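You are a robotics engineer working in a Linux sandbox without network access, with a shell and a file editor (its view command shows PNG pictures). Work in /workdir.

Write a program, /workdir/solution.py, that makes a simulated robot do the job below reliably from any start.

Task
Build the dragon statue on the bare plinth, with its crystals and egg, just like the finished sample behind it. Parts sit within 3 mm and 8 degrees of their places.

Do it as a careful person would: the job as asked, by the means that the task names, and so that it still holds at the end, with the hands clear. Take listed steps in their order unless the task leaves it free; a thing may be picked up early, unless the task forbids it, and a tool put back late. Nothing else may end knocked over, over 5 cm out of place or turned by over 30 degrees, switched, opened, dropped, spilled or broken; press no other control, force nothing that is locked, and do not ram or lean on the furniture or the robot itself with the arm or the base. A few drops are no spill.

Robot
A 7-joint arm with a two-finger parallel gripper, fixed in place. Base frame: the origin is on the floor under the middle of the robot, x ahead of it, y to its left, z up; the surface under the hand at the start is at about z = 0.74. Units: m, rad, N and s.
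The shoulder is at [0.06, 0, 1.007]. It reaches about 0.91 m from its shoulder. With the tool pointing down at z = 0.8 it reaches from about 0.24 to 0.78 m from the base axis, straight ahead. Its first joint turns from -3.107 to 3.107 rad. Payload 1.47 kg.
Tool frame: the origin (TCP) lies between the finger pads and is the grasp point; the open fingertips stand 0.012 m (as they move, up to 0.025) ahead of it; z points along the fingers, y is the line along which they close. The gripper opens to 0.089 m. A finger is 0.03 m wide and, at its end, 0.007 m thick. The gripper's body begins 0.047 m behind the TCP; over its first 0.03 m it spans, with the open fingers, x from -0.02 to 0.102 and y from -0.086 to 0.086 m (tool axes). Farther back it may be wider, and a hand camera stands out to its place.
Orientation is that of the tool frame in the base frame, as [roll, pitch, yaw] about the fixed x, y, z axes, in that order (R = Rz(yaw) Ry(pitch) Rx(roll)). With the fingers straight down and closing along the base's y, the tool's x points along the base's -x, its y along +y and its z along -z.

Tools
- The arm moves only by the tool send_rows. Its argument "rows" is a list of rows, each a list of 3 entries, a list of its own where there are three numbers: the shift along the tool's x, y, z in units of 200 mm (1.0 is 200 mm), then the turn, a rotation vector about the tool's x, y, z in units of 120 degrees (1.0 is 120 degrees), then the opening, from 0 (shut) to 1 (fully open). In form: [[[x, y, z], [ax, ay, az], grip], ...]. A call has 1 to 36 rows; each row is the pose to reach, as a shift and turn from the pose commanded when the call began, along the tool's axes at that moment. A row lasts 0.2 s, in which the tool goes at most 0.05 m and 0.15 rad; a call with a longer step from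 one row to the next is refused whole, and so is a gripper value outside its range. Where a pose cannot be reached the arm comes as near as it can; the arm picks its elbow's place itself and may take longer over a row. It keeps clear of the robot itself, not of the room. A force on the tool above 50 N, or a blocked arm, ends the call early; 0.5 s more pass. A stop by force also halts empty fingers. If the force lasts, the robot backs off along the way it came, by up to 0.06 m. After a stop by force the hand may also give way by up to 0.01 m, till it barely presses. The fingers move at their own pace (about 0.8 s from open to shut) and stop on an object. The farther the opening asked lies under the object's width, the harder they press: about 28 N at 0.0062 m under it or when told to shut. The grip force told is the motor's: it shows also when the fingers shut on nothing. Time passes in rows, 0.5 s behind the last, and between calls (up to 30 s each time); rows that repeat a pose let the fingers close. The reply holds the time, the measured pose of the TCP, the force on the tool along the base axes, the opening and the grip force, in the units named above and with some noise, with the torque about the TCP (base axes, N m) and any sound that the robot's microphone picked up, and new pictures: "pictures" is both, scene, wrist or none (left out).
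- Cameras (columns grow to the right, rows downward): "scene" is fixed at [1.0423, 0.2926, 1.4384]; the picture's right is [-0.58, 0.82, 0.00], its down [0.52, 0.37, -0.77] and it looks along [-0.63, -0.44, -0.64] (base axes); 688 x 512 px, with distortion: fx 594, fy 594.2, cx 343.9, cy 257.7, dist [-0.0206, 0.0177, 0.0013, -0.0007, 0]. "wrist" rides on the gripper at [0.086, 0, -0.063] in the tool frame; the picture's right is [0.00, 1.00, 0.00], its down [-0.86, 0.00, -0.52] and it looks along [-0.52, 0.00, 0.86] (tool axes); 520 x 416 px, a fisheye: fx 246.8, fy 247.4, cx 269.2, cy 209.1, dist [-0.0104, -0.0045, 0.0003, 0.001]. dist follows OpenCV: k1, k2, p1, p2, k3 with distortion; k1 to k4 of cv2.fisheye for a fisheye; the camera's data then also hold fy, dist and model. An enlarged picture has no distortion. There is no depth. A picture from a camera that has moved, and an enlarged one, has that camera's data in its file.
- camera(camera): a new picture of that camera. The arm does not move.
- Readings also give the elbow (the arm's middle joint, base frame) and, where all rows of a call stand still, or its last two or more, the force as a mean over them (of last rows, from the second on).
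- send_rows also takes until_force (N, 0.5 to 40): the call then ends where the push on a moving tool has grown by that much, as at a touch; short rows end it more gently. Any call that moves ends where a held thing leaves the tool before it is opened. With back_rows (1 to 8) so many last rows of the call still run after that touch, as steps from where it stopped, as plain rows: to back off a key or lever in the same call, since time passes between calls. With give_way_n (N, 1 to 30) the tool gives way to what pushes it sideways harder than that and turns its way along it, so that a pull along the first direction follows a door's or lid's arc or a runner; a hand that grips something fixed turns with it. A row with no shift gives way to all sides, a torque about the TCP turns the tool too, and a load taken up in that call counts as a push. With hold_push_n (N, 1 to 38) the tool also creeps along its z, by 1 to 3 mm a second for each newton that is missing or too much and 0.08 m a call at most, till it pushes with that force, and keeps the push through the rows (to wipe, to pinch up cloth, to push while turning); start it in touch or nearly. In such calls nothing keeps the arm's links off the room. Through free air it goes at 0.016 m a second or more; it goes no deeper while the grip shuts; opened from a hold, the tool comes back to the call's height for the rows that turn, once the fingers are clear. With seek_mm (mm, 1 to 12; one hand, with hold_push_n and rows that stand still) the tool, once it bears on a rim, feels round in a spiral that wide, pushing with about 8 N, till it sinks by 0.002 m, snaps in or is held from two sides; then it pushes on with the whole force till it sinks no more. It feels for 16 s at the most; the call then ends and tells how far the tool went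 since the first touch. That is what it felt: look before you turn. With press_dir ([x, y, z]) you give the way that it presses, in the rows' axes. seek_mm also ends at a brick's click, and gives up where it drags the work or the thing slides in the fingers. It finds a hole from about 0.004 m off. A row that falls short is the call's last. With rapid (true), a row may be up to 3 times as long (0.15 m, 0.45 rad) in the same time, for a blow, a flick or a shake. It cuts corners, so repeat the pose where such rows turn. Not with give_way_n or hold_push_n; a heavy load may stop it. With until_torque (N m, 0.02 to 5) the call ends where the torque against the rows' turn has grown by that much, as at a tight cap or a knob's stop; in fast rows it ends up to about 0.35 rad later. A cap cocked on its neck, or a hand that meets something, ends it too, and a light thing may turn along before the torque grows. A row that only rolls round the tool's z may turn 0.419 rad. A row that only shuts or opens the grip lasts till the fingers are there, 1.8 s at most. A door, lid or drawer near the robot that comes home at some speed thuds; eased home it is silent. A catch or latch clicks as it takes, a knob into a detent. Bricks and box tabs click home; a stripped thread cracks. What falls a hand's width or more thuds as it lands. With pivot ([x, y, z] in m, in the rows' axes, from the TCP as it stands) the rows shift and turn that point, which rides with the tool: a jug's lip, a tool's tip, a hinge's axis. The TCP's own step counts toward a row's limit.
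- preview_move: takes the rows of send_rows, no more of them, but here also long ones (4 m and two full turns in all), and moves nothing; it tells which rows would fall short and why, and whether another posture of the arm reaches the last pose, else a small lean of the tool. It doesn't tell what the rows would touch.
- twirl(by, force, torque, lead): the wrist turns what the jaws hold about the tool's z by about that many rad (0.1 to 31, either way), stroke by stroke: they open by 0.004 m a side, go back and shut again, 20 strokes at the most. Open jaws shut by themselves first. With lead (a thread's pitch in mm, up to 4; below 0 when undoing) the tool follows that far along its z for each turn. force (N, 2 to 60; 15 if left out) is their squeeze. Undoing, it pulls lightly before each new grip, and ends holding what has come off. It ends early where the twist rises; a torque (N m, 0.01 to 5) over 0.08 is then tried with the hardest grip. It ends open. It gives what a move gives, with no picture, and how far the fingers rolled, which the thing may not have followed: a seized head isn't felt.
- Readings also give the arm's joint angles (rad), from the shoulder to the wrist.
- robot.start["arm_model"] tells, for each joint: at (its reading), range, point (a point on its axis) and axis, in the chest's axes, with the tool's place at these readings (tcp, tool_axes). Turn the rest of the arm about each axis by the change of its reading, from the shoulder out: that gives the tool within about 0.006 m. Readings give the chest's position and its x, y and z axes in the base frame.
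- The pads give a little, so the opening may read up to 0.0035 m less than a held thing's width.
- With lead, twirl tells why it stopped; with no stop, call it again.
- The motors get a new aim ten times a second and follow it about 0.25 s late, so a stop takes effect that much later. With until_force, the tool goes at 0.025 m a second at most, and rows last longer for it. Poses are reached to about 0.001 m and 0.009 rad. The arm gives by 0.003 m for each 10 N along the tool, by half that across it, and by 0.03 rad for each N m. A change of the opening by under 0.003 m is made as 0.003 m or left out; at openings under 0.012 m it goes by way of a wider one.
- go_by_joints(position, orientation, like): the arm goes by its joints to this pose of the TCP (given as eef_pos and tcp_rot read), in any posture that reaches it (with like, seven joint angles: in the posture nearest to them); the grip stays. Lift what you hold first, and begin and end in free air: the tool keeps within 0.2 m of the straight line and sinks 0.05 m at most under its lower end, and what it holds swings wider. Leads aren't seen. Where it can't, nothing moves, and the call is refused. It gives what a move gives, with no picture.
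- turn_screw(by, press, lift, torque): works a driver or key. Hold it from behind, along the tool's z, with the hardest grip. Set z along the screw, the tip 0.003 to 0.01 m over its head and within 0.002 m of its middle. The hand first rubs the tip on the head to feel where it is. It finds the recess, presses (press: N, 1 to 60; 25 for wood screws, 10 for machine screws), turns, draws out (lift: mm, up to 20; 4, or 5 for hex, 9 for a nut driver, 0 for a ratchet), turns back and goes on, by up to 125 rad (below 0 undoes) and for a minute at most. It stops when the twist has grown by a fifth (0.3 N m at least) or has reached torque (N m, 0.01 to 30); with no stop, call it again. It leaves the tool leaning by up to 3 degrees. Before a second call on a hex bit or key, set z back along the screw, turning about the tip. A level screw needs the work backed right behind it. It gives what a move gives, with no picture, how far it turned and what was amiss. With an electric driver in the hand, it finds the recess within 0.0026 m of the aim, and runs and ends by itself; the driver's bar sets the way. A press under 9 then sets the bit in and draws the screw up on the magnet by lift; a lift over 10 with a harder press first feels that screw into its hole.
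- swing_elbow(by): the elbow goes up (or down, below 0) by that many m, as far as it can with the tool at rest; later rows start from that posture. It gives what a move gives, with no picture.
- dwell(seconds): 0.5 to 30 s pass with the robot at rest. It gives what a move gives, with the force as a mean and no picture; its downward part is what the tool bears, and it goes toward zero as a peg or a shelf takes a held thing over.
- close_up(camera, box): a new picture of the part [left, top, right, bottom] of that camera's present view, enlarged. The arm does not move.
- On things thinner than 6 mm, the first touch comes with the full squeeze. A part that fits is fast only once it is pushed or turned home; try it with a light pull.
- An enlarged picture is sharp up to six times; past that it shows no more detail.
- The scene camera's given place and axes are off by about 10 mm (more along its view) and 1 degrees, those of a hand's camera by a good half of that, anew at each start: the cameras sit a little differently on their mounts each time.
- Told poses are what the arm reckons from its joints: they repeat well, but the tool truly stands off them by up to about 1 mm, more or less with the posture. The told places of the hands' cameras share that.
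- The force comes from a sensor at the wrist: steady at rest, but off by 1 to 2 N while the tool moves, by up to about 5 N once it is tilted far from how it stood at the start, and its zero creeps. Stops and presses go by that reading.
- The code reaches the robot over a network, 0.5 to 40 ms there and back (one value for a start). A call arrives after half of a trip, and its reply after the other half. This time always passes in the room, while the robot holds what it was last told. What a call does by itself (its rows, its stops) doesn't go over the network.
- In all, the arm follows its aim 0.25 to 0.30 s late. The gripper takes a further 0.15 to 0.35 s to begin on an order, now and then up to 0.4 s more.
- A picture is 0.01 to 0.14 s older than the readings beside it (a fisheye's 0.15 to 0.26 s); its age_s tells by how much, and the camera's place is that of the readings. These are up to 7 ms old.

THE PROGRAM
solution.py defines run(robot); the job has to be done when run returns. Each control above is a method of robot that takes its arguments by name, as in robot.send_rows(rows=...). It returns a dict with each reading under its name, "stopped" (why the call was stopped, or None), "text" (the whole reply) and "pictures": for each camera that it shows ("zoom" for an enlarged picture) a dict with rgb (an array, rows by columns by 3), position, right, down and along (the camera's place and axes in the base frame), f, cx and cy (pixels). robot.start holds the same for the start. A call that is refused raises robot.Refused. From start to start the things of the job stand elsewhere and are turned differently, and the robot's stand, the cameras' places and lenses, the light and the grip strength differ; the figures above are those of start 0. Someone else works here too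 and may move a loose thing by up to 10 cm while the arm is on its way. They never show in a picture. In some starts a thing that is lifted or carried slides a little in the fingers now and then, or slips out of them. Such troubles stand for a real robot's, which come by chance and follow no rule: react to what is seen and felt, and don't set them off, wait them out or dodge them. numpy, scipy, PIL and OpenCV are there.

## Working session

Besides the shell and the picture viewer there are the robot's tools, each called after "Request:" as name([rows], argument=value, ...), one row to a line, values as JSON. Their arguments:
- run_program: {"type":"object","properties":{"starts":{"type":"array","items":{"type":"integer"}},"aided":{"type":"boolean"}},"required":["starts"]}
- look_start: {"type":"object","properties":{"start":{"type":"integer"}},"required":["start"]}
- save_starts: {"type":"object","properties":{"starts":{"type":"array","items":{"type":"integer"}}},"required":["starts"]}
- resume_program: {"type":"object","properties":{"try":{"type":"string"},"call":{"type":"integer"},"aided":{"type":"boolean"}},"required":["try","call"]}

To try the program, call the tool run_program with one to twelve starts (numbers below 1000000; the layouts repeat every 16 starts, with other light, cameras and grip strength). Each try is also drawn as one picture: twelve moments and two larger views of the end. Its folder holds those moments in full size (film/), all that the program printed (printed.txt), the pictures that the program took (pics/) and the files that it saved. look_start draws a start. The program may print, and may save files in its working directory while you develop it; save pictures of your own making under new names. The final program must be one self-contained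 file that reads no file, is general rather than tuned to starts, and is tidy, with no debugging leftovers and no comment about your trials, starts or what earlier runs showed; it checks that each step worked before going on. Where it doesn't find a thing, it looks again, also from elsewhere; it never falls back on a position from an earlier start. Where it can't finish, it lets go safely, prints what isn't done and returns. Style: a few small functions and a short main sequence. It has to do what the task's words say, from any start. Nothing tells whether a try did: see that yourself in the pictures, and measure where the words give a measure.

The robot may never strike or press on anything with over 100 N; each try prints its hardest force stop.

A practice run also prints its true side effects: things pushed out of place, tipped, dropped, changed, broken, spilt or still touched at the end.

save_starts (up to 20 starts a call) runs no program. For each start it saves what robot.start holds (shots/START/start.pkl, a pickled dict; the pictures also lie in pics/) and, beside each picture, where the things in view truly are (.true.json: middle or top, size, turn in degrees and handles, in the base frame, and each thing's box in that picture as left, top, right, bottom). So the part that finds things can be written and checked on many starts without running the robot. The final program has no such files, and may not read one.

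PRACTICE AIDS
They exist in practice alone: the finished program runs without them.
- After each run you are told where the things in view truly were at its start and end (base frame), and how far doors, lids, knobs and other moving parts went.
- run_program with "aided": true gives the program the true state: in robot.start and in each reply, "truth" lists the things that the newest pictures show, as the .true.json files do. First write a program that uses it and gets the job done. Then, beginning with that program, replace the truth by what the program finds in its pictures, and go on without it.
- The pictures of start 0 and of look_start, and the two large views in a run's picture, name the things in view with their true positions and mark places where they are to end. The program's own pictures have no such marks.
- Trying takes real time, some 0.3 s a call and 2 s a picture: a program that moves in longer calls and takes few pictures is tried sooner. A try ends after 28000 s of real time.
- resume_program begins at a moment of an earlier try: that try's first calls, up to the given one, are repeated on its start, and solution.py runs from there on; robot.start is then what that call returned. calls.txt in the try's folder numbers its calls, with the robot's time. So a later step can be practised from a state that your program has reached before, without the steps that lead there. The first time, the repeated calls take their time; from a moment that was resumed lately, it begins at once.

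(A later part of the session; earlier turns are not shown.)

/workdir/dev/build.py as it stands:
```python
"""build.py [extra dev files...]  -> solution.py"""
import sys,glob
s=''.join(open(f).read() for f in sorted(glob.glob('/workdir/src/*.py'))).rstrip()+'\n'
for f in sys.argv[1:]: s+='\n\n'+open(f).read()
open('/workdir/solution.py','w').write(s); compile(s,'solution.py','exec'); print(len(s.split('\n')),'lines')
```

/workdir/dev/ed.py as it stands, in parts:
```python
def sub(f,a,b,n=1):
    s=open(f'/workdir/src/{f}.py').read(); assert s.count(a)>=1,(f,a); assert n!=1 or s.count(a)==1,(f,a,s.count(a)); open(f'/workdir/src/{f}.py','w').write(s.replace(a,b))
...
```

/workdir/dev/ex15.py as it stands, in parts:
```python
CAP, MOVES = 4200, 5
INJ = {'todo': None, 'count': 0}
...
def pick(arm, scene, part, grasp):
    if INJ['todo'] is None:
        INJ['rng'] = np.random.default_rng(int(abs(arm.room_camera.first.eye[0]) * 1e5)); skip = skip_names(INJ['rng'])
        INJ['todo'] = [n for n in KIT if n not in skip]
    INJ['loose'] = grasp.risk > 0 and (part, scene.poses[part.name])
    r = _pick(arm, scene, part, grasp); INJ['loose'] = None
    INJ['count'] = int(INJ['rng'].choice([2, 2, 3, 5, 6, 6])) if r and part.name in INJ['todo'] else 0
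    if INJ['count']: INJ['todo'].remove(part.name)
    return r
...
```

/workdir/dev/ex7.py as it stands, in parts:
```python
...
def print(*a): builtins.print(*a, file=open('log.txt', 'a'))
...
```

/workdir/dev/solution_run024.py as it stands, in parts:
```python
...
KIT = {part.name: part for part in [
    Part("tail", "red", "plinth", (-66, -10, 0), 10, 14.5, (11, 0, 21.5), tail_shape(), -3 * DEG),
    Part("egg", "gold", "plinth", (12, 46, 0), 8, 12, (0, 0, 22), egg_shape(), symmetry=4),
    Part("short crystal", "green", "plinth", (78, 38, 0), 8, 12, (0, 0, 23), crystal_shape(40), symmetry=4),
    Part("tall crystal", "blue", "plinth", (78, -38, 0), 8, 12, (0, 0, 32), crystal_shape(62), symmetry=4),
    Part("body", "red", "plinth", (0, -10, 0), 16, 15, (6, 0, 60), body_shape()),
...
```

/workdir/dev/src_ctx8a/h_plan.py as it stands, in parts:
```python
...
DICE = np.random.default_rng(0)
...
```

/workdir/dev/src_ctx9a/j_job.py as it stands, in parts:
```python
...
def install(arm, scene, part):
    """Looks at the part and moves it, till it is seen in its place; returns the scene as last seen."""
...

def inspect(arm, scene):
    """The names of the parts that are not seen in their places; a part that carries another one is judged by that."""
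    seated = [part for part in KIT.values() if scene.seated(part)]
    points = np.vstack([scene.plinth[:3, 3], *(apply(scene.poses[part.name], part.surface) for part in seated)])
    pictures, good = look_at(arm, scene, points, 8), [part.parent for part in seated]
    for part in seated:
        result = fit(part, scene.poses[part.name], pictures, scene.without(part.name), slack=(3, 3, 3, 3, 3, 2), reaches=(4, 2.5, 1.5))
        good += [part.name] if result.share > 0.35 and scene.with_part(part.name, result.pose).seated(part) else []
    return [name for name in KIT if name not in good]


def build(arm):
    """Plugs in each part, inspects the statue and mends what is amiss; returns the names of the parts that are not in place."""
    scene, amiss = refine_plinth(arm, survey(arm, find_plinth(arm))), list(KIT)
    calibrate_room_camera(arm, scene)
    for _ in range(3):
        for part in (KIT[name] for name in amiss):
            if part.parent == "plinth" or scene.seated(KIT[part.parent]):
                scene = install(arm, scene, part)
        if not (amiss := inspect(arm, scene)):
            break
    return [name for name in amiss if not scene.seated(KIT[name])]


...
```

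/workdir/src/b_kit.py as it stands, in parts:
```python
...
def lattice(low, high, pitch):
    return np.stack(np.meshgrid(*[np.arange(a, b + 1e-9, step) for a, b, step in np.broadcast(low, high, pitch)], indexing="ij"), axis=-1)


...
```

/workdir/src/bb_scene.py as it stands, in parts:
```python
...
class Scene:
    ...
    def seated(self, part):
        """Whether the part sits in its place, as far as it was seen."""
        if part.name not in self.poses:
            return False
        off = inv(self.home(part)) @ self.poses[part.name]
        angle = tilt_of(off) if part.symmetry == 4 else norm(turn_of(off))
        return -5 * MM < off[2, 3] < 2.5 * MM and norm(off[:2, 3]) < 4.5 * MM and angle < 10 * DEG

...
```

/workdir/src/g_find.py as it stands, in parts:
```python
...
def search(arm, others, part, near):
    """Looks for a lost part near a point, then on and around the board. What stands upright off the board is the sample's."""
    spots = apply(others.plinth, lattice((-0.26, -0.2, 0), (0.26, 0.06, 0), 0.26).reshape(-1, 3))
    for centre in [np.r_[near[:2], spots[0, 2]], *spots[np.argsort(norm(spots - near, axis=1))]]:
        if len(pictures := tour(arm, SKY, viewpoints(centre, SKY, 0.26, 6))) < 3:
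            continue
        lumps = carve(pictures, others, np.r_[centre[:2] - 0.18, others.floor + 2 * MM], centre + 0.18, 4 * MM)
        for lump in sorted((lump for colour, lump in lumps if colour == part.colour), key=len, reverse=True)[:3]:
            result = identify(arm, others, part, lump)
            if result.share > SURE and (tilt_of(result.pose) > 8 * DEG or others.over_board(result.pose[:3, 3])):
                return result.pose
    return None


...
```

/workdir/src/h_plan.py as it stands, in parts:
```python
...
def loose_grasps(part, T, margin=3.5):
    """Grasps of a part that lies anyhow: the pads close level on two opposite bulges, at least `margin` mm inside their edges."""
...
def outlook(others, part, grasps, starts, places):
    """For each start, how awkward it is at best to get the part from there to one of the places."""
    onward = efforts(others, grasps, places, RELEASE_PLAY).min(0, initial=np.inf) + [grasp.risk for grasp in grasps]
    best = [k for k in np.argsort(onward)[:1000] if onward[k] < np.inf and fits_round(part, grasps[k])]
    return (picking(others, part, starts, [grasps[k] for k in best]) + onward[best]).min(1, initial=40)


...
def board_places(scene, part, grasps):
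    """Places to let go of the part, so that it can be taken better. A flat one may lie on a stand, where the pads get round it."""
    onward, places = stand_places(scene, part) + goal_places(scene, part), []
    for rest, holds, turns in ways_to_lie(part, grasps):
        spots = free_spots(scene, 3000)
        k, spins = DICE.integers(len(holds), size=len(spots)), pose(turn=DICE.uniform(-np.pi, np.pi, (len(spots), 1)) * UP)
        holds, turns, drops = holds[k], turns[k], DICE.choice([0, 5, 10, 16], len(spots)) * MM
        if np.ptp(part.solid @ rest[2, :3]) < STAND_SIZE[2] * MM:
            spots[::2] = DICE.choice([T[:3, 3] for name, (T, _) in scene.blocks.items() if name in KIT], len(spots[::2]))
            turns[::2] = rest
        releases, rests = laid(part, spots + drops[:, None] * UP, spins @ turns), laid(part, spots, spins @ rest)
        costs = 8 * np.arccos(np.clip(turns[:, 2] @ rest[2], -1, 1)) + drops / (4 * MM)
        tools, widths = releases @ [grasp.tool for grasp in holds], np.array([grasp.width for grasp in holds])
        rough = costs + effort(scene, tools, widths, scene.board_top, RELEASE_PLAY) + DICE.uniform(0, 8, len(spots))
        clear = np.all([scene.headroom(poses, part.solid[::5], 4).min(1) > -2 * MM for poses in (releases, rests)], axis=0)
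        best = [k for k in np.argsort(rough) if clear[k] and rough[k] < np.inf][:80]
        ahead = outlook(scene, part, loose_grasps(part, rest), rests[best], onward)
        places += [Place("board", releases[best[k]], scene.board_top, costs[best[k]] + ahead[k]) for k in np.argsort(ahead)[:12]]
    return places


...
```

```bash
cd /workdir; cp -r src dev/src_ctx10a; cat dev/ed.py; cat > /tmp/e1.py <<'EOF'
import sys; sys.path.insert(0,'dev')
from ed import *
sub('src/j_job.py','''def inspect(arm, scene):''','''def install_all(arm, scene, parts):
    """Installs the parts tier by tier; one that fails gets a second turn before the next tier comes in the hand's way."""
    for parent in ("plinth", "body", "neck"):
        todo = [part for part in parts if part.parent == parent and (parent == "plinth" or scene.seated(KIT[parent]))]
        for _ in range(2):
            for part in todo:
                scene = install(arm, scene, part)
            todo = [part for part in todo if not scene.seated(part)]
    return scene


def inspect(arm, scene):''')
sub('src/j_job.py','''        for part in (KIT[name] for name in amiss):
            if part.parent == "plinth" or scene.seated(KIT[part.parent]):
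                scene = install(arm, scene, part)
''','''        scene = install_all(arm, scene, [KIT[name] for name in amiss])
''')
sub('src/h_plan.py','''ahead = outlook(scene, part, loose_grasps(part, rest), rests[best], onward)''','''ahead = outlook(scene, part, loose_grasps(part, rest), rests[best], onward) + DICE.uniform(0, 2, len(best))''')
sub('src/g_find.py','''lattice((-0.26, -0.2, 0), (0.26, 0.06, 0), 0.26)''','''lattice((-0.33, -0.2, 0), (0.33, 0.06, 0), (0.22, 0.26, 1))''')
EOF
python3 /tmp/e1.py; cat dev/t59.py; cat dev/t51.py | head -70
```

```text
def sub(f,a,b,n=1):
    s=open(f'/workdir/src/{f}.py').read(); assert s.count(a)>=1,(f,a); assert n!=1 or s.count(a)==1,(f,a,s.count(a)); open(f'/workdir/src/{f}.py','w').write(s.replace(a,b))
def between(f,a,b,new):
    s=open(f'/workdir/src/{f}.py').read(); i=s.index(a); j=s.index(b,i) if b else len(s); open(f'/workdir/src/{f}.py','w').write(s[:i]+new+s[j:])
exec(open("/workdir/dev/plib.py").read())
def chain(others,part,T):
    s=down(T); ok=False
    for step in range(4):
        t=time.time(); j,c=next(((j,c) for j,G in enumerate(grasp_sets(part,T)) if (c:=plan(others,part,T,G))),(9,None)); s+=f' set{j} '+say(part,T,c)+'%.0fs'%(time.time()-t)
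        if not c or c[1].name!='board': ok=bool(c); break
        P_=c[1].pose; turn=P_.copy(); turn[:3,3]=0; rest=settle(part,turn[None]); low=apply(P_,part.solid)[:,2].min()
        T=laid(part,np.r_[apply(P_,part.centre_of_mass)[:2],.774 if low>.773 else .756][None],rest)[0]; s+=' '+down(P_)+'~'+down(T)
    return ok,s
for name in sys.argv[1].split(','):
  for R in sorted(glob.glob('runs/'+sys.argv[2])):
    seen=set()
    for f in sorted(glob.glob(R+'/k*_plan.pkl')):
        d=NS(**load(f))
        if d.part==name and d.start is not None and tilt_of(d.start)>.5 and d.n not in seen and len(seen)<int(sys.argv[3]):
            seen.add(d.n); print(R[-2:],f[-13:-9],name,*chain(Scene(**d.others),KIT[name],d.start),flush=True)
exec(open("/workdir/dev/plib.py").read())
def chain(others,part,T):
    s=down(T); ok=False
    for step in range(4):
        t=time.time(); j,c=next(((j,c) for j,G in enumerate(grasp_sets(part,T)) if (c:=plan(others,part,T,G))),(9,None)); s+=f' set{j} '+say(part,T,c)+'%.0fs'%(time.time()-t)
        if not c or c[1].name!='board': ok=bool(c); break
        P_=c[1].pose; turn=P_.copy(); turn[:3,3]=0; rest=settle(part,turn[None]); low=apply(P_,part.solid)[:,2].min()
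        T=laid(part,np.r_[apply(P_,part.centre_of_mass)[:2],.774 if low>.77 else .756][None],rest)[0]; s+=' '+down(P_)+'~'+down(T)
    return ok,s
rng=np.random.default_rng(1)
for name in sys.argv[1].split(','):
    part=KIT[name]
    for k in range(int(sys.argv[2])):
        pl=upright((rng.choice([.54,.59,.64,.69]),rng.choice([-.09,-.14,-.19]),.784),np.pi/2); sc=clean(name,pl)
        while True:
            rest=settle(part,pose(turn=Rotation.random(1,rng).as_rotvec())); a=rng.uniform()
            at=a*pl[:3,3]+(1-a)*sc.blocks[name][0][:3,3]+rng.normal(0,.06,3); at[2]=.756
            T=laid(part,at[None],rest)[0]
            if sc.over_board(at) and sc.headroom(T[None],part.surface,1).min()>-2*MM: break
        ok,s=chain(sc,part,T); print(name,pl[:2,3],at[:2],'OK ' if ok else 'BAD',s,flush=True)Traceback (most recent call last):
  File "/tmp/e1.py", line 3, in <module>
    sub('src/j_job.py','''def inspect(arm, scene):''','''def install_all(arm, scene, parts):
    ~~~^^^^^^^^^^^^^^^^^^^^^^^^^^^^^^^^^^^^^^^^^^^^^^^^^^^^^^^^^^^^^^^^^^^^^^^^^^^^^^^^^^^^^
        """Installs the parts tier by tier; one that fails gets a second turn before the next tier comes in the hand's way."""
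        ^^^^^^^^^^^^^^^^^^^^^^^^^^^^^^^^^^^^^^^^^^^^^^^^^^^^^^^^^^^^^^^^^^^^^^^^^^^^^^^^^^^^^^^^^^^^^^^^^^^^^^^^^^^^^^^^^^^^^^
    ...<8 lines>...
    
    
    def inspect(arm, scene):''')
    ^^^^^^^^^^^^^^^^^^^^^^^^^^^^
  File "/workdir/dev/ed.py", line 2, in sub
    s=open(f'/workdir/src/{f}.py').read(); assert s.count(a)>=1,(f,a); assert n!=1 or s.count(a)==1,(f,a,s.count(a)); open(f'/workdir/src/{f}.py','w').write(s.replace(a,b))
      ~~~~^^^^^^^^^^^^^^^^^^^^^^^^
FileNotFoundError: [Errno 2] No such file or directory: '/workdir/src/src/j_job.py.py'
```

```bash
cd /workdir; sed -i "s#'src/\([a-z_]*\).py'#'\1'#" /tmp/e1.py; python3 /tmp/e1.py; python3 - <<'EOF'
import sys; sys.path.insert(0,'dev')
exec(open("/workdir/dev/plib.py").read())
print(lattice((-0.33, -0.2, 0), (0.33, 0.06, 0), (0.22, 0.26, 1)).reshape(-1,3))
EOF
python3 dev/sumy.py '025*' tail,egg; nproc; cat dev/plib.py
```

```text
[[-0.33 -0.2   0.  ]
 [-0.33  0.06  0.  ]
 [-0.11 -0.2   0.  ]
 [-0.11  0.06  0.  ]
 [ 0.11 -0.2   0.  ]
 [ 0.11  0.06  0.  ]
 [ 0.33 -0.2   0.  ]
 [ 0.33  0.06  0.  ]]
78 tail @142: L.92 DROP GONE I.83t141 [board 63>27 w34 r5] P H.94 down I.86t144 NONE NONE [board 8>8 w33 r8] P H.91 NONE down I.83t143 [board 0>6 w34 r6] P H.91 NONE down I.82t139 [board 36>53 w64 r10] P H.92 down I.84t139 FAIL
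78 egg @842: L.92 DROP GONE I.46t89! LOST
79 tail @138: L.89 DROP GONE I.83t140 NONE [board 27>56 w34 r11] P H.91 down I.86t59 [stand 0>59 w20 r5] P H.86 >s60 in L.93 [g] P H.85 >g in L.91 OK
79 egg @624: L.88 DROP GONE I.91 [g] P H.84 >g inX H.74 H.76 >g inX H.77 >s in L.89 [g] P H.87 >g inX H.85 >g inX H.87 >s in L.93 [g] P H.85 >g inX H.86 >g inX H.85 >s in L.89 [g] P H.82 >g inX H.80 >g inX H.80 >s in L.17t6! I.94t104 FAIL
80 tail @134: L.92 DROP GONE I.89t86 [stand 54>48 w10 r7] P H.81 >s49 in L.89t6 [g] P H.86 >g in L.92 OK
80 egg @470: L.87 DROP GONE I.89t104 NONE NONE NONE NONE FAIL
81 tail @141: L.87 DROP GONE I.82t60 [stand 0>60 w14 r6] P H.77 >s59 in L.21t16! I.86t143 [board 36>59 w11 r8] P H.95 NONE down I.82t145 NONE NONE [board 38>63 w16 r9] P H.91 down I.82t128 NONE NONE NONE NONE FAIL
81 egg @805: L.87 DROP GONE I.85t104 NONE NONE [board 56>6 w45 r9] P H.90 down I.88t105 [stand 63>42 w25 r3] P H.80 >b down I.74t104 [stand 63>41 w24 r3] P H.89 >b21 down I.83t104 [stand 63>41 w24 r4] P H.80 >b down I.92t104 FAIL
82 tail @142: L.88 H.84 >g DROP I.83t163 NONE [board 36>55 w10 r9] P H.94 down I.84t141 NONE NONE NONE NONE FAIL
82 egg @434: L.85 DROP GONE I.24t122! I.20t71! I.90t104 [stand 63>41 w24 r3] P H.89 >s41 in L.91 [g] P H.91 >g in L.94 OK
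83 tail @140: L.89 DROP GONE I.83t140 [board 54>37 w34 r5] P H.89 down I.88t144 NONE NONE NONE NONE FAIL
83 egg @419: L.90 DROP GONE I.91t104 [board 0>2 w25 r1] P H.88 down I.90t104 [stand 63>41 w25 r4] P H.89 >b21 down I.89t104 [stand 63>41 w25 r3] P H.89 >b14 down I.22t158! I.92t104 [stand 54>50 w25 r5] P H.88 >s49 in L.92 FAIL
84 tail @143: L.88 DROP GONE I.83t139 NONE NONE NONE NONE FAIL
84 egg @280: L.87 H.90 >g DROP I.93t91 [stand 63>28 w24 r1] P H.86 >s28 in L.92 [g] P H.91 >g in L.94 OK
85 tail @139: L.85 DROP GONE I.84t62 [stand 0>62 w13 r7] P H.80 >s62 in L.87 [g] P H.91 >g in L.92 OK
85 egg @533: L.90 DROP GONE I.91t104 NONE NONE NONE NONE FAIL
2
exec(open('/workdir/dev/lib.py').read())
from collections import Counter
def with_posts(sc,R):
    for n in ('left wing','right wing'):
        T=load(R+'/after_tail.pkl')[0]['poses'].get(n)
        if T is not None: sc=sc.with_stand(KIT[n],T)
    return sc
def down(T): return '%.0f/%.0f'%(tilt_of(T)/DEG,np.degrees(np.arctan2(T[2,1],T[2,0])))
def say(part,T,c):
    if not c: return 'NONE'
    g,pl=c; return f'[{pl.name} c{pl.cost:.0f} {norm(lean_of(T@g.tool))/DEG:.0f}>{norm(lean_of(pl.pose@g.tool))/DEG:.0f} w{g.width/MM:.0f} r{g.risk:.1f} z{(apply(pl.pose,part.solid)[:,2].min()-.756)/MM:.0f}]'
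def clean(name,pl=upright((0.64,-0.14,0.784),np.pi/2)):
    sc=Scene(.74,{},{},np.zeros((0,3))).with_block('board',pl@pose((0,.02,-.028)),BOARD_SIZE).with_block('plinth',pl,PLINTH_SIZE)
    st=stands(pl); g=goals(pl); order=list(KIT)
    for n in KIT:
        sc=sc.with_stand(KIT[n],st[n])
        if n!=name: sc=sc.with_part(n,g[n] if order.index(n)<order.index(name) else st[n])
    return sc
def classes(part,n=400):
    rests=settle(part,pose(turn=Rotation.random(n,1).as_rotvec())); left=np.ones(n,bool); out=[]
    while left.any() and len(out)<6:
        alike=(rests[:,2]@rests[:,2].T>np.cos(10*DEG))&left; k=alike.sum(1).argmax(); out.append((rests[k],alike[k].mean())); left&=~alike[k]
    return out
def cases(names,runs='023'):
  seen=set()
  for f in sorted(glob.glob(f'runs/{runs}*/k*_identify.pkl')):
    d=NS(**load(f)); R=os.path.dirname(f); tr=truth_of(P(R[5:],d.n),d.part)
    if d.part not in names or (R,d.part) in seen or not tr or norm(apply(d.pose,np.array(OFFS[d.part])*MM)-tr['centre'])>5*MM or tilt_of(d.pose)<.4: continue
    seen.add((R,d.part)); part=KIT[d.part]; others=with_posts(Scene(**d.others),R); T=d.pose; gap=others.ground_gap(apply(T,part.solid))
    if gap<2*MM: T=shifted(T,-gap*UP)
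    yield R,part,others,T
```

```bash
cd /workdir; sed -e 's/^CAP, MOVES = 4200, 5/CAP, MOVES = 2600, 7/' -e "s/INJ\['todo'\] = \[n for n in KIT if n not in skip\]/INJ['todo'] = ['tail', 'egg']/" dev/ex15.py > dev/ex16.py; cat >> dev/ex16.py <<'EOF'
def install_all(arm, scene, parts):
    for n in ('tail', 'egg'): scene = install(arm, scene, KIT[n])
    return scene
EOF
grep -n "todo" dev/ex16.py; python3 dev/build.py dev/hooks.py dev/ex13.py dev/ex16.py; python3 -c "import ast;ast.parse(open('solution.py').read())"
```

```text
2:INJ = {'todo': None, 'count': 0}
6:    if INJ['todo'] is None:
8:        INJ['todo'] = ['tail', 'egg']
11:    INJ['count'] = int(INJ['rng'].choice([2, 2, 3, 5, 6, 6])) if r and part.name in INJ['todo'] else 0
12:    if INJ['count']: INJ['todo'].remove(part.name)
1777 lines
```

Request:
run_program(starts=[86,87,88,89,90,91,92,93,94,95], aided=true)

```text
start 86: the program ran to its end; ended at 1448 s after 874 calls; force stops 0; side effects: dr egg on the floor; picture: runs/026_start86/film.png
truly, at the start (base frame, m): dragon body middle [0.485, 0.012, 0.803], turned -90.0 degrees; dragon tail middle [0.483, -0.369, 0.793], turned -90.0 degrees; tall crystal middle [0.48, -0.48, 0.799], turned -90.0 degrees; short crystal middle [0.58, 0.1, 0.788], turned -90.0 degrees; dragon egg middle [0.48, 0.105, 0.785], turned -90.0 degrees; right dragon wing middle [0.661, -0.396, 0.817], turned -90.0 degrees; left dragon wing middle [0.663, 0.034, 0.817], turned -90.0 degrees; dragon neck middle [0.578, -0.46, 0.792], turned 0.0 degrees; dragon head middle [0.57, -0.005, 0.79], turned -90.0 degrees; bare dragon plinth middle [0.59, -0.19, 0.77], turned -90.0 degrees; figurine board middle [0.57, -0.19, 0.764], turned -90.0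 degrees
truly, at the end (base frame, m): dragon body middle [0.485, 0.012, 0.803], turned -90.0 degrees; dragon tail middle [0.583, -0.265, 0.803], turned -90.0 degrees; tall crystal middle [0.48, -0.48, 0.799], turned -90.0 degrees; short crystal middle [0.58, 0.1, 0.788], turned -90.0 degrees; dragon egg middle [-0.941, -0.632, 0.013], turned -18.0 degrees; right dragon wing middle [0.662, -0.396, 0.817], turned -90.0 degrees; left dragon wing middle [0.663, 0.034, 0.817], turned -90.0 degrees; dragon neck middle [0.578, -0.46, 0.792], turned 0.0 degrees; dragon head middle [0.57, -0.004, 0.79], turned -90.0 degrees; bare dragon plinth middle [0.59, -0.19, 0.77], turned -90.0 degrees; figurine board middle [0.57, -0.19, 0.764], turned -90.0 degrees; red patch plug middle [0.652, 0.214, 0.747], turned 180.0 degrees
truly, parts that move: reel deck zero button slides from 0 (shut) to 2 (open) mm: -0 at the start, -0 to -0 on the way, -0 at the end; reel deck stop button slides from 0 (shut) to 2 (open) mm: -0 at the start, -0 to -0 on the way, -0 at the end; reel deck play button slides from 0 (shut) to 2 (open) mm: -0 at the start, -0 to -0 on the way, -0 at the end; reel deck wind button slides from 0 (shut) to 2 (open) mm: -0 at the start, -0 to -0 on the way, -0 at the end; reel deck rewind button slides from 0 (shut) to 2 (open) mm: -0 at the start, -0 to -0 on the way, -0 at the end
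there is no way to take the egg
The statue is built.

start 87: the program ran to its end; ended at 1222 s after 800 calls; force stops 0; side effects: none; picture: runs/026_start87/film.png
truly, at the start (base frame, m): dragon body middle [0.535, 0.012, 0.803], turned -90.0 degrees; dragon tail middle [0.533, -0.369, 0.793], turned -90.0 degrees; tall crystal middle [0.53, -0.48, 0.799], turned -90.0 degrees; short crystal middle [0.63, 0.1, 0.788], turned -90.0 degrees; dragon egg middle [0.53, 0.105, 0.785], turned -90.0 degrees; right dragon wing middle [0.711, -0.396, 0.817], turned -90.0 degrees; left dragon wing middle [0.713, 0.034, 0.817], turned -90.0 degrees; dragon neck middle [0.628, -0.46, 0.792], turned 0.0 degrees; dragon head middle [0.62, -0.005, 0.79], turned -90.0 degrees; bare dragon plinth middle [0.64, -0.19, 0.77], turned -90.0 degrees; figurine board middle [0.62, -0.19, 0.764], turned -90.0 degrees
truly, at the end (base frame, m): dragon body middle [0.535, 0.012, 0.803], turned -90.0 degrees; dragon tail middle [0.633, -0.266, 0.803], turned -89.0 degrees; tall crystal middle [0.53, -0.48, 0.799], turned -90.0 degrees; short crystal middle [0.63, 0.1, 0.788], turned -90.0 degrees; dragon egg middle [0.594, -0.178, 0.795], turned 176.0 degrees; right dragon wing middle [0.712, -0.397, 0.817], turned -90.0 degrees; left dragon wing middle [0.713, 0.033, 0.817], turned -90.0 degrees; dragon neck middle [0.628, -0.46, 0.792], turned 0.0 degrees; dragon head middle [0.62, -0.005, 0.79], turned -90.0 degrees; bare dragon plinth middle [0.64, -0.19, 0.77], turned -90.0 degrees; figurine board middle [0.62, -0.19, 0.764], turned -90.0 degrees
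truly, parts that move: reel deck zero button slides from 0 (shut) to 2 (open) mm: -0 at the start, -0 to -0 on the way, -0 at the end; reel deck stop button slides from 0 (shut) to 2 (open) mm: -0 at the start, -0 to -0 on the way, -0 at the end; reel deck play button slides from 0 (shut) to 2 (open) mm: -0 at the start, -0 to -0 on the way, -0 at the end; reel deck wind button slides from 0 (shut) to 2 (open) mm: -0 at the start, -0 to -0 on the way, -0 at the end; reel deck rewind button slides from 0 (shut) to 2 (open) mm: -0 at the start, -0 to -0 on the way, -0 at the end
The statue is built.

start 88: the program ran to its end; ended at 812 s after 533 calls; force stops 0; side effects: none; picture: runs/026_start88/film.png
truly, at the start (base frame, m): dragon body middle [0.535, 0.012, 0.803], turned -90.0 degrees; dragon tail middle [0.533, -0.369, 0.793], turned -90.0 degrees; tall crystal middle [0.53, -0.48, 0.799], turned -90.0 degrees; short crystal middle [0.63, 0.1, 0.788], turned -90.0 degrees; dragon egg middle [0.53, 0.105, 0.785], turned -90.0 degrees; right dragon wing middle [0.711, -0.396, 0.817], turned -90.0 degrees; left dragon wing middle [0.713, 0.034, 0.817], turned -90.0 degrees; dragon neck middle [0.628, -0.46, 0.792], turned 0.0 degrees; dragon head middle [0.62, -0.005, 0.79], turned -90.0 degrees; bare dragon plinth middle [0.64, -0.19, 0.77], turned -90.0 degrees; figurine board middle [0.62, -0.19, 0.764], turned -90.0 degrees
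truly, at the end (base frame, m): dragon body middle [0.535, 0.012, 0.803], turned -90.0 degrees; dragon tail middle [0.634, -0.265, 0.803], turned -90.0 degrees; tall crystal middle [0.53, -0.48, 0.799], turned -90.0 degrees; short crystal middle [0.63, 0.1, 0.788], turned -90.0 degrees; dragon egg middle [0.594, -0.178, 0.795], turned -90.0 degrees; right dragon wing middle [0.712, -0.396, 0.817], turned -90.0 degrees; left dragon wing middle [0.713, 0.034, 0.817], turned -90.0 degrees; dragon neck middle [0.628, -0.46, 0.792], turned 0.0 degrees; dragon head middle [0.62, -0.005, 0.79], turned -90.0 degrees; bare dragon plinth middle [0.64, -0.19, 0.77], turned -90.0 degrees; figurine board middle [0.62, -0.19, 0.764], turned -90.0 degrees
truly, parts that move: reel deck zero button slides from 0 (shut) to 2 (open) mm: -0 at the start, -0 to -0 on the way, -0 at the end; reel deck stop button slides from 0 (shut) to 2 (open) mm: -0 at the start, -0 to -0 on the way, -0 at the end; reel deck play button slides from 0 (shut) to 2 (open) mm: -0 at the start, -0 to -0 on the way, -0 at the end; reel deck wind button slides from 0 (shut) to 2 (open) mm: -0 at the start, -0 to -0 on the way, -0 at the end; reel deck rewind button slides from 0 (shut) to 2 (open) mm: -0 at the start, -0 to -0 on the way, -0 at the end; reel deck speed knob turns from 0 (shut) to 60 (open) degrees: 0 at the start, 0 to 0 on the way, 0 at the end
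The statue is built.

start 89: the program ran to its end; ended at 1278 s after 852 calls; force stops 0; side effects: none; picture: runs/026_start89/film.png
truly, at the start (base frame, m): dragon body middle [0.585, 0.012, 0.803], turned -90.0 degrees; dragon tail middle [0.583, -0.369, 0.793], turned -90.0 degrees; tall crystal middle [0.58, -0.48, 0.799], turned -90.0 degrees; short crystal middle [0.68, 0.1, 0.788], turned -90.0 degrees; dragon egg middle [0.58, 0.105, 0.785], turned -90.0 degrees; right dragon wing middle [0.761, -0.396, 0.817], turned -90.0 degrees; left dragon wing middle [0.763, 0.034, 0.817], turned -90.0 degrees; dragon neck middle [0.678, -0.46, 0.792], turned 0.0 degrees; dragon head middle [0.67, -0.005, 0.79], turned -90.0 degrees; reel deck rewind button middle [0.49, 0.475, 0.894], slid to -0.0 (shut 0.0, open 0.002); reel deck wind button middle [0.532, 0.475, 0.894], slid to -0.0 (shut 0.0, open 0.002); reel deck play button middle [0.574, 0.475, 0.894], slid to -0.0 (shut 0.0, open 0.002); red patch plug middle [0.752, 0.214, 0.747], turned 180.0 degrees; reel deck stop button middle [0.616, 0.475, 0.894], slid to -0.0 (shut 0.0, open 0.002); figurine board middle [0.67, -0.19, 0.764], turned -90.0 degrees; bare dragon plinth middle [0.69, -0.19, 0.77], turned -90.0 degrees
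truly, at the end (base frame, m): dragon body middle [0.584, 0.012, 0.803], turned -90.0 degrees; dragon tail middle [0.683, -0.265, 0.803], turned -89.0 degrees; tall crystal middle [0.58, -0.48, 0.799], turned -90.0 degrees; short crystal middle [0.679, 0.1, 0.788], turned -90.0 degrees; dragon egg middle [0.644, -0.178, 0.795], turned 91.0 degrees; right dragon wing middle [0.762, -0.397, 0.817], turned -90.0 degrees; left dragon wing middle [0.762, 0.033, 0.817], turned -90.0 degrees; dragon neck middle [0.678, -0.46, 0.792], turned 0.0 degrees; dragon head middle [0.669, -0.005, 0.79], turned -90.0 degrees; bare dragon plinth middle [0.69, -0.19, 0.77], turned -90.0 degrees; figurine board middle [0.67, -0.19, 0.764], turned -90.0 degrees
truly, parts that move: reel deck rewind button slides from 0 (shut) to 2 (open) mm: -0 at the start, -0 to -0 on the way, -0 at the end; reel deck wind button slides from 0 (shut) to 2 (open) mm: -0 at the start, -0 to -0 on the way, -0 at the end; reel deck play button slides from 0 (shut) to 2 (open) mm: -0 at the start, -0 to -0 on the way, -0 at the end; reel deck stop button slides from 0 (shut) to 2 (open) mm: -0 at the start, -0 to -0 on the way, -0 at the end; reel deck zero button slides from 0 (shut) to 2 (open) mm: -0 at the start, -0 to -0 on the way, -0 at the end
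The statue is built.

start 90: the program ran to its end; ended at 1370 s after 898 calls; force stops 0; side effects: none; picture: runs/026_start90/film.png
truly, at the start (base frame, m): dragon body middle [0.535, 0.062, 0.803], turned -90.0 degrees; dragon tail middle [0.533, -0.319, 0.793], turned -90.0 degrees; tall crystal middle [0.53, -0.43, 0.799], turned -90.0 degrees; short crystal middle [0.63, 0.15, 0.788], turned -90.0 degrees; dragon egg middle [0.53, 0.155, 0.785], turned -90.0 degrees; right dragon wing middle [0.711, -0.346, 0.817], turned -90.0 degrees; left dragon wing middle [0.714, 0.084, 0.817], turned -90.0 degrees; dragon neck middle [0.628, -0.41, 0.792], turned 0.0 degrees; dragon head middle [0.62, 0.045, 0.79], turned -90.0 degrees
truly, at the end (base frame, m): dragon body middle [0.535, 0.062, 0.803], turned -90.0 degrees; dragon tail middle [0.634, -0.217, 0.803], turned -90.0 degrees; tall crystal middle [0.53, -0.43, 0.799], turned -90.0 degrees; short crystal middle [0.63, 0.15, 0.788], turned -90.0 degrees; dragon egg middle [0.594, -0.128, 0.795], turned -180.0 degrees; right dragon wing middle [0.712, -0.347, 0.817], turned -90.0 degrees; left dragon wing middle [0.713, 0.083, 0.817], turned -90.0 degrees; dragon neck middle [0.628, -0.41, 0.792], turned 0.0 degrees; dragon head middle [0.62, 0.045, 0.79], turned -90.0 degrees; bare dragon plinth middle [0.64, -0.14, 0.77], turned -90.0 degrees; figurine board middle [0.62, -0.14, 0.764], turned -90.0 degrees
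truly, parts that move: reel deck zero button slides from 0 (shut) to 2 (open) mm: -0 at the start, -0 to -0 on the way, -0 at the end; reel deck stop button slides from 0 (shut) to 2 (open) mm: -0 at the start, -0 to -0 on the way, -0 at the end; reel deck play button slides from 0 (shut) to 2 (open) mm: -0 at the start, -0 to -0 on the way, -0 at the end; reel deck wind button slides from 0 (shut) to 2 (open) mm: -0 at the start, -0 to -0 on the way, -0 at the end; reel deck rewind button slides from 0 (shut) to 2 (open) mm: -0 at the start, -0 to -0 on the way, -0 at the end
The statue is built.

start 91: the program ran to its end; ended at 1467 s after 1001 calls; force stops 0; side effects: dr tail on the floor; picture: runs/026_start91/film.png
truly, at the start (base frame, m): dragon body middle [0.485, 0.012, 0.803], turned -90.0 degrees; dragon tail middle [0.483, -0.369, 0.793], turned -90.0 degrees; tall crystal middle [0.48, -0.48, 0.799], turned -90.0 degrees; short crystal middle [0.58, 0.1, 0.788], turned -90.0 degrees; dragon egg middle [0.48, 0.105, 0.785], turned -90.0 degrees; right dragon wing middle [0.661, -0.396, 0.817], turned -90.0 degrees; left dragon wing middle [0.663, 0.034, 0.817], turned -90.0 degrees; dragon neck middle [0.578, -0.46, 0.792], turned 0.0 degrees; dragon head middle [0.57, -0.005, 0.79], turned -90.0 degrees; bare dragon plinth middle [0.59, -0.19, 0.77], turned -90.0 degrees; figurine board middle [0.57, -0.19, 0.764], turned -90.0 degrees
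truly, at the end (base frame, m): dragon body middle [0.484, 0.011, 0.803], turned -90.0 degrees; dragon tail middle [0.29, -0.622, 0.009], turned 107.0 degrees; tall crystal middle [0.48, -0.481, 0.799], turned -90.0 degrees; short crystal middle [0.578, 0.099, 0.788], turned -90.0 degrees; dragon egg middle [0.543, -0.179, 0.795], turned 90.0 degrees; right dragon wing middle [0.661, -0.397, 0.817], turned -90.0 degrees; left dragon wing middle [0.662, 0.033, 0.817], turned -90.0 degrees; dragon neck middle [0.578, -0.461, 0.792], turned 0.0 degrees; dragon head middle [0.569, -0.005, 0.79], turned -90.0 degrees; bare dragon plinth middle [0.589, -0.191, 0.77], turned -90.0 degrees; figurine board middle [0.569, -0.191, 0.764], turned -90.0 degrees
truly, parts that move: reel deck play button slides from 0 (shut) to 2 (open) mm: -0 at the start, -0 to -0 on the way, -0 at the end; reel deck stop button slides from 0 (shut) to 2 (open) mm: -0 at the start, -0 to -0 on the way, -0 at the end; reel deck wind button slides from 0 (shut) to 2 (open) mm: -0 at the start, -0 to -0 on the way, -0 at the end; reel deck zero button slides from 0 (shut) to 2 (open) mm: -0 at the start, -0 to -0 on the way, -0 at the end; reel deck rewind button slides from 0 (shut) to 2 (open) mm: -0 at the start, -0 to -0 on the way, -0 at the end
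The statue is built.

start 92: the program ran to its end; ended at 1483 s after 966 calls; force stops 0; side effects: none; picture: runs/026_start92/film.png
truly, at the start (base frame, m): dragon body middle [0.585, 0.012, 0.803], turned -90.0 degrees; dragon tail middle [0.583, -0.369, 0.793], turned -90.0 degrees; tall crystal middle [0.58, -0.48, 0.799], turned -90.0 degrees; short crystal middle [0.68, 0.1, 0.788], turned -90.0 degrees; dragon egg middle [0.58, 0.105, 0.785], turned -90.0 degrees; right dragon wing middle [0.762, -0.396, 0.817], turned -90.0 degrees; left dragon wing middle [0.763, 0.034, 0.817], turned -90.0 degrees; dragon neck middle [0.678, -0.46, 0.792], turned 0.0 degrees; dragon head middle [0.67, -0.004, 0.79], turned -90.0 degrees
truly, at the end (base frame, m): dragon body middle [0.585, 0.012, 0.803], turned -90.0 degrees; dragon tail middle [0.568, -0.122, 0.769], turned 41.0 degrees; tall crystal middle [0.58, -0.48, 0.799], turned -90.0 degrees; short crystal middle [0.68, 0.1, 0.788], turned -90.0 degrees; dragon egg middle [0.626, 0.002, 0.769], turned 33.0 degrees; right dragon wing middle [0.762, -0.396, 0.817], turned -90.0 degrees; left dragon wing middle [0.764, 0.034, 0.817], turned -90.0 degrees; dragon neck middle [0.678, -0.46, 0.792], turned 0.0 degrees; dragon head middle [0.67, -0.004, 0.79], turned -90.0 degrees; bare dragon plinth middle [0.69, -0.19, 0.77], turned -90.0 degrees; figurine board middle [0.67, -0.19, 0.764], turned -90.0 degrees; sample dragon statue middle [0.936, -0.071, 0.841], turned -81.0 degrees
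truly, parts that move: reel deck stop button slides from 0 (shut) to 2 (open) mm: -0 at the start, -0 to -0 on the way, -0 at the end; reel deck wind button slides from 0 (shut) to 2 (open) mm: -0 at the start, -0 to -0 on the way, -0 at the end; reel deck play button slides from 0 (shut) to 2 (open) mm: -0 at the start, -0 to -0 on the way, -0 at the end; reel deck rewind button slides from 0 (shut) to 2 (open) mm: -0 at the start, -0 to -0 on the way, -0 at the end
there is no way to take the egg
The statue is built.

start 93: the program ran to its end; ended at 964 s after 638 calls; force stops 1, the hardest at 50 N; side effects: dr tail on the floor; picture: runs/026_start93/film.png
truly, at the start (base frame, m): dragon body middle [0.535, 0.012, 0.803], turned -90.0 degrees; dragon tail middle [0.533, -0.369, 0.793], turned -90.0 degrees; tall crystal middle [0.53, -0.48, 0.799], turned -90.0 degrees; short crystal middle [0.63, 0.1, 0.788], turned -90.0 degrees; dragon egg middle [0.53, 0.105, 0.785], turned -90.0 degrees; right dragon wing middle [0.711, -0.396, 0.817], turned -90.0 degrees; left dragon wing middle [0.713, 0.034, 0.817], turned -90.0 degrees; dragon neck middle [0.628, -0.46, 0.792], turned 0.0 degrees; dragon head middle [0.62, -0.005, 0.79], turned -90.0 degrees; bare dragon plinth middle [0.64, -0.19, 0.77], turned -90.0 degrees; figurine board middle [0.62, -0.19, 0.764], turned -90.0 degrees
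truly, at the end (base frame, m): dragon body middle [0.535, 0.012, 0.803], turned -90.0 degrees; tall crystal middle [0.53, -0.48, 0.799], turned -90.0 degrees; short crystal middle [0.63, 0.1, 0.788], turned -90.0 degrees; dragon egg middle [0.594, -0.178, 0.795], turned -91.0 degrees; right dragon wing middle [0.711, -0.396, 0.817], turned -90.0 degrees; left dragon wing middle [0.713, 0.034, 0.817], turned -90.0 degrees; dragon neck middle [0.628, -0.46, 0.792], turned 0.0 degrees; dragon head middle [0.62, -0.004, 0.79], turned -90.0 degrees; bare dragon plinth middle [0.64, -0.19, 0.77], turned -90.0 degrees; figurine board middle [0.62, -0.19, 0.764], turned -90.0 degrees
truly, parts that move: reel deck zero button slides from 0 (shut) to 2 (open) mm: -0 at the start, -0 to -0 on the way, -0 at the end; reel deck stop button slides from 0 (shut) to 2 (open) mm: -0 at the start, -0 to -0 on the way, -0 at the end; reel deck play button slides from 0 (shut) to 2 (open) mm: -0 at the start, -0 to -0 on the way, -0 at the end; reel deck wind button slides from 0 (shut) to 2 (open) mm: -0 at the start, -0 to -0 on the way, -0 at the end; reel deck rewind button slides from 0 (shut) to 2 (open) mm: -0 at the start, -0 to -0 on the way, -0 at the end; reel deck speed knob turns from 0 (shut) to 60 (open) degrees: 0 at the start, 0 to 0 on the way, 0 at the end
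The statue is built.

start 94: the program ran to its end; ended at 1593 s after 1033 calls; force stops 0; side effects: none; picture: runs/026_start94/film.png
truly, at the start (base frame, m): dragon body middle [0.585, 0.062, 0.803], turned -90.0 degrees; dragon tail middle [0.583, -0.319, 0.793], turned -90.0 degrees; tall crystal middle [0.58, -0.43, 0.799], turned -90.0 degrees; short crystal middle [0.68, 0.15, 0.788], turned -90.0 degrees; dragon egg middle [0.58, 0.155, 0.785], turned -90.0 degrees; right dragon wing middle [0.761, -0.346, 0.817], turned -90.0 degrees; left dragon wing middle [0.764, 0.084, 0.817], turned -90.0 degrees; dragon neck middle [0.678, -0.41, 0.792], turned 0.0 degrees; dragon head middle [0.67, 0.045, 0.79], turned -90.0 degrees; bare dragon plinth middle [0.69, -0.14, 0.77], turned -90.0 degrees; figurine board middle [0.67, -0.14, 0.764], turned -90.0 degrees
truly, at the end (base frame, m): dragon body middle [0.585, 0.062, 0.803], turned -90.0 degrees; dragon tail middle [0.582, -0.204, 0.766], turned -81.0 degrees; tall crystal middle [0.58, -0.43, 0.799], turned -90.0 degrees; short crystal middle [0.68, 0.15, 0.788], turned -90.0 degrees; dragon egg middle [0.644, -0.128, 0.795], turned 0.0 degrees; right dragon wing middle [0.762, -0.347, 0.817], turned -90.0 degrees; left dragon wing middle [0.763, 0.083, 0.817], turned -90.0 degrees; dragon neck middle [0.678, -0.41, 0.792], turned 0.0 degrees; dragon head middle [0.67, 0.045, 0.79], turned -90.0 degrees; bare dragon plinth middle [0.69, -0.14, 0.77], turned -90.0 degrees; figurine board middle [0.67, -0.14, 0.764], turned -90.0 degrees
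truly, parts that move: reel deck stop button slides from 0 (shut) to 2 (open) mm: -0 at the start, -0 to -0 on the way, -0 at the end; reel deck play button slides from 0 (shut) to 2 (open) mm: -0 at the start, -0 to -0 on the way, -0 at the end; reel deck zero button slides from 0 (shut) to 2 (open) mm: -0 at the start, -0 to -0 on the way, -0 at the end; reel deck wind button slides from 0 (shut) to 2 (open) mm: -0 at the start, -0 to -0 on the way, -0 at the end; reel deck rewind button slides from 0 (shut) to 2 (open) mm: -0 at the start, -0 to -0 on the way, -0 at the end
The statue is built.

start 95: the program ran to its end; ended at 1630 s after 1026 calls; force stops 0; side effects: none; picture: runs/026_start95/film.png
truly, at the start (base frame, m): dragon body middle [0.435, 0.012, 0.803], turned -90.0 degrees; dragon tail middle [0.433, -0.369, 0.793], turned -90.0 degrees; tall crystal middle [0.43, -0.48, 0.799], turned -90.0 degrees; short crystal middle [0.53, 0.1, 0.788], turned -90.0 degrees; dragon egg middle [0.43, 0.105, 0.785], turned -90.0 degrees; right dragon wing middle [0.611, -0.396, 0.817], turned -90.0 degrees; left dragon wing middle [0.613, 0.034, 0.817], turned -90.0 degrees; dragon neck middle [0.528, -0.46, 0.792], turned 0.0 degrees; dragon head middle [0.52, -0.004, 0.79], turned -90.0 degrees; bare dragon plinth middle [0.54, -0.19, 0.77], turned -90.0 degrees; figurine board middle [0.52, -0.19, 0.764], turned -90.0 degrees; blue patch plug middle [0.602, -0.594, 0.747], turned 0.0 degrees
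truly, at the end (base frame, m): dragon body middle [0.435, 0.012, 0.803], turned -90.0 degrees; dragon tail middle [0.407, -0.216, 0.765], turned 164.0 degrees; tall crystal middle [0.43, -0.48, 0.799], turned -90.0 degrees; short crystal middle [0.53, 0.1, 0.788], turned -90.0 degrees; dragon egg middle [0.494, -0.178, 0.795], turned -93.0 degrees; right dragon wing middle [0.612, -0.397, 0.817], turned -90.0 degrees; left dragon wing middle [0.613, 0.033, 0.817], turned -90.0 degrees; dragon neck middle [0.528, -0.46, 0.792], turned 0.0 degrees; dragon head middle [0.52, -0.005, 0.79], turned -90.0 degrees; bare dragon plinth middle [0.54, -0.19, 0.77], turned -90.0 degrees; figurine board middle [0.52, -0.19, 0.764], turned -90.0 degrees
truly, parts that move: reel deck stop button slides from 0 (shut) to 2 (open) mm: -0 at the start, -0 to -0 on the way, -0 at the end; reel deck play button slides from 0 (shut) to 2 (open) mm: -0 at the start, -0 to -0 on the way, -0 at the end; reel deck zero button slides from 0 (shut) to 2 (open) mm: -0 at the start, -0 to -0 on the way, -0 at the end; reel deck wind button slides from 0 (shut) to 2 (open) mm: -0 at the start, -0 to -0 on the way, -0 at the end; reel deck rewind button slides from 0 (shut) to 2 (open) mm: -0 at the start, -0 to -0 on the way, -0 at the end
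The statue is built.
```

```bash
cd /workdir; cp dev/solution_run024.py solution.py; python3 dev/sumy.py '026*' tail,egg; grep -h -B12 -A6 "STOP" runs/026_start93/log.txt | cut -c1-260 | head -80
```

```text
86 tail @147: L.91 H.89 >g DROP I.83t175 [board 18>63 w19 r3] P H.91 down I.83t145 [board 36>63 w10 r6] P H.95 >b63 down I.87t141 [board 0>2 w22 r3] P H.85 down I.89t140 [board 54>47 w34 r9] P H.91 down I.83t59 [stand 0>59 w15 r7] P H.84 >s58 in L.92 [g] P H.86 >g in L.94 OK
86 egg @1131: L.89 DROP GONE I.50t80! I.65t84! NONE NONE NONE NONE FAIL
87 tail @142: L.84 DROP GONE I.80t140 [board 0>6 w12 r7] P H.81 down I.88t140 [board 54>45 w34 r5] P left GONE I.83t58 [stand 0>58 w12 r8] P H.87 >s55 in L.92 [g] P H.90 >g in L.91 OK
87 egg @739: L.87 DROP GONE I.86t104 [board 9>3 w24 r1] P H.87 down I.91t104 [stand 63>41 w24 r5] P H.89 >s42 in L.89 [g] P H.90 >g in L.94 OK
88 tail @141: L.83 DROP GONE I.84t81 [board 27>7 w39 r5] P H.91 down I.84t68 [stand 9>59 w12 r7] P H.84 >s57 in L.84 [g] P H.90 >g in L.94 OK
88 egg @619: L.90 DROP GONE I.95 [g] P H.90 >g in L.94 OK
89 tail @148: L.86 DROP GONE I.83t59 [board 0>18 w38 r9] P H.88 down I.87t58 [stand 0>58 w12 r6] P H.77 >s57 in L.93 [g] P H.92 >g in L.95 OK
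89 egg @662: L.92 DROP GONE I.90t104 [stand 54>50 w24 r5] P H.83 >s50 inX H.90 >b37 down I.94t104 [stand 63>41 w25 r5] P H.85 >s41 in L.93 [g] P H.88 >g in L.94 OK
90 tail @141: L.88 DROP GONE I.86t69 [stand 9>61 w22 r4] P left GONE I.83t59 [stand 0>59 w20 r5] P H.79 >s58 left I.87t62 [stand 0>62 w13 r5] P left GONE I.77t145 [board 63>37 w31 r9] P H.95 down I.87t77 [stand 36>41 w11 r7] P H.87 >s40 in L.89 [g] P H.86 >g in L.93 OK
90 egg @1014: L.92 H.89 >g DROP I.93t82 [stand 18>64 w24 r4] P H.86 >s63 in L.92 [g] P H.90 >g in L.94 OK
91 tail @153: L.86 H.90 >g DROP I.83t179 [board 0>63 w23 r3] P H.87 down I.36t99! I.37t100! I.35t101! LOST
91 egg @698: L.61 H.85 >g DROP I.77t104 [stand 63>41 w25 r5] P H.86 >s40 inX H.79 >s45 inX H.83 >b39 down I.80t104 [stand 54>50 w24 r5] P H.76 >s49 inX H.85 >s52 in L.65 [g] P H.88 >g in L.81 OK
92 tail @144: L.90 DROP GONE I.89t141 [board 18>15 w12 r6] P H.82 down I.89t144 [board 63>36 w66 r11] P H.93 down I.88t59 [stand 0>59 w19 r5] P H.85 >s58 in L.26t8! I.89t144 [board 0>4 w17 r5] P H.86 down I.86t140 [board 0>1 w35 r6] P H.92 down I.88t140 [board 0>7 w35 r6] P H.90 >b18 down I.87t141 FAIL
92 egg @1321: L.92 DROP GONE I.90t104 NONE NONE NONE NONE FAIL
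93 tail @144: L.85 DROP GONE I.00! STOP I.36t11! I.38t100! I.37t156! LOST
93 egg @496: L.91 DROP GONE I.92t104 [board 0>17 w24 r1] P H.83 down I.84t104 [stand 63>41 w25 r5] P H.89 >s41 in L.94 [g] P H.91 >g in L.94 OK
94 tail @147: L.87 H.90 >g DROP I.82t140 [board 18>17 w12 r6] P left I.88t140 [board 18>17 w12 r5] P H.86 down I.86t143 [board 9>7 w24 r3] P H.88 down I.85t140 [board 0>7 w35 r6] P H.92 down I.86t144 [board 63>44 w32 r9] P H.95 down I.84t59 [stand 0>59 w19 r5] P left I.86t68 FAIL
94 egg @1105: L.89 DROP GONE I.90t104 [board 18>35 w25 r1] P H.87 down I.90t104 [stand 45>59 w25 r5] P H.85 >s63 in L.94 [g] P H.91 >g in L.94 OK
95 tail @154: L.88 DROP GONE I.86t140 [board 18>16 w13 r5] P left GONE I.84t59 [stand 0>59 w14 r6] P left GONE I.84t145 [board 63>29 w66 r10] P H.93 down I.82t59 [stand 0>59 w15 r6] P H.80 >s56 in L.19t16! I.87t140 [board 45>54 w34 r7] P H.89 down I.85t133 [board 9>60 w12 r4] P H.83 down I.88t58 FAIL
95 egg @1268: L.93 DROP GONE I.93t104 [stand 63>41 w25 r5] P H.92 >s41 in L.93 [g] P H.86 >g in L.94 OK
  30.6 calibrate [ 639.  -192.4  783.2] 89.89 mount [-0.2  5.5 -9.3] [-0.  -0.2  0.1] share 1.00 (1.1s)
  84.5 survey tail:3.2 egg:2.1 short crystal:2.8 tall crystal:3.4 body:2.8 neck:3.6 right wing:4.5 left wing:4.1 head:2.2 clutter 5686 (19.2s)
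 134.7 calibrate [ 638.9 -192.3  783.4] 89.53 mount [ 0.1  5.5 -9.5] [-0.1 -0.2  0.4] share 0.99 (1.4s)
 142.7 calibrate [ 603.6 -172.1  673.3] 91.26 mount [53.5 99.1 56.5] [ 0.8 -1.3 -1.6] share 1.00 (0.2s)
 144.0 calibrate [ 583.4 -143.8  715.7] 88.91 mount [31.9 90.5 -0. ] [ 0.8  0.5 -0.1] share 1.00 (0.2s)
 144.0 ==== tail call 86
 163.4 locate tail 0.85 [ 549.  -362.   773.6] yaw 90 tilt 0.3 | err [-1.5 -2.4  0.2] true yaw -90.0 tilt 0 age 0 p32 (1.1s)
 163.4 plan goal cost 0.0 rise 0 lean 0 roll 1.2 width 20.0 risk 0.0 ()  | pick lean 0 roll 1.0 of 58 (0.0s)
 176.5 pick True opening 20.1 of 20.0 call 104 (0.0s)
 184.4 INJECT drop tail [ 611.9 -213.4  869.7] opening 0.0 call 110
 184.4 see_in_hand GONE (0.2s)
 285.6 identify tail 0.00 [1005.1    9.4  953.2] yaw 0 tilt 0.0 | err [1327.7  303.   963.7] true yaw -11.0 tilt 59 age 0 p60 k1 (0.0s)
 332.9       STOP send_rows stopped in row 8: the force on the tool passed its limit at 50 N (the readings are from after the stop); the commanded pose is now the measured one
 355.6 identify tail 0.36 [690.  250.1 734.5] yaw 136 tilt 11.4 | err [1019.9  505.   743.6] true yaw -11.0 tilt 59 age 0 p77 k2 (7.8s)
 419.7 identify tail 0.38 [778.  200.  725.1] yaw -158 tilt 100.0 | err [1116.1  502.4  722.8] true yaw -11.0 tilt 59 age 0 p90 k3 (9.6s)
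 456.8 identify tail 0.37 [711.1 242.5 756.5] yaw 56 tilt 156.5 | err [1044.1  498.1  728.5] true yaw -11.0 tilt 59 age 0 p96 k4 (8.7s)
 471.0 match_plinth 0.68 [ 638.9 -192.3  783.4] 89.5 (0.1s)
 496.2 calibrate [ 639.  -192.5  783.4] 89.95 mount [-0.3  5.5 -9.6] [-0.1 -0.1  0.1] share 0.99 (1.1s)
 496.2 follow_plinth moved [ 0.1 -0.1 -0. ] 0.4 (1.6s)
```

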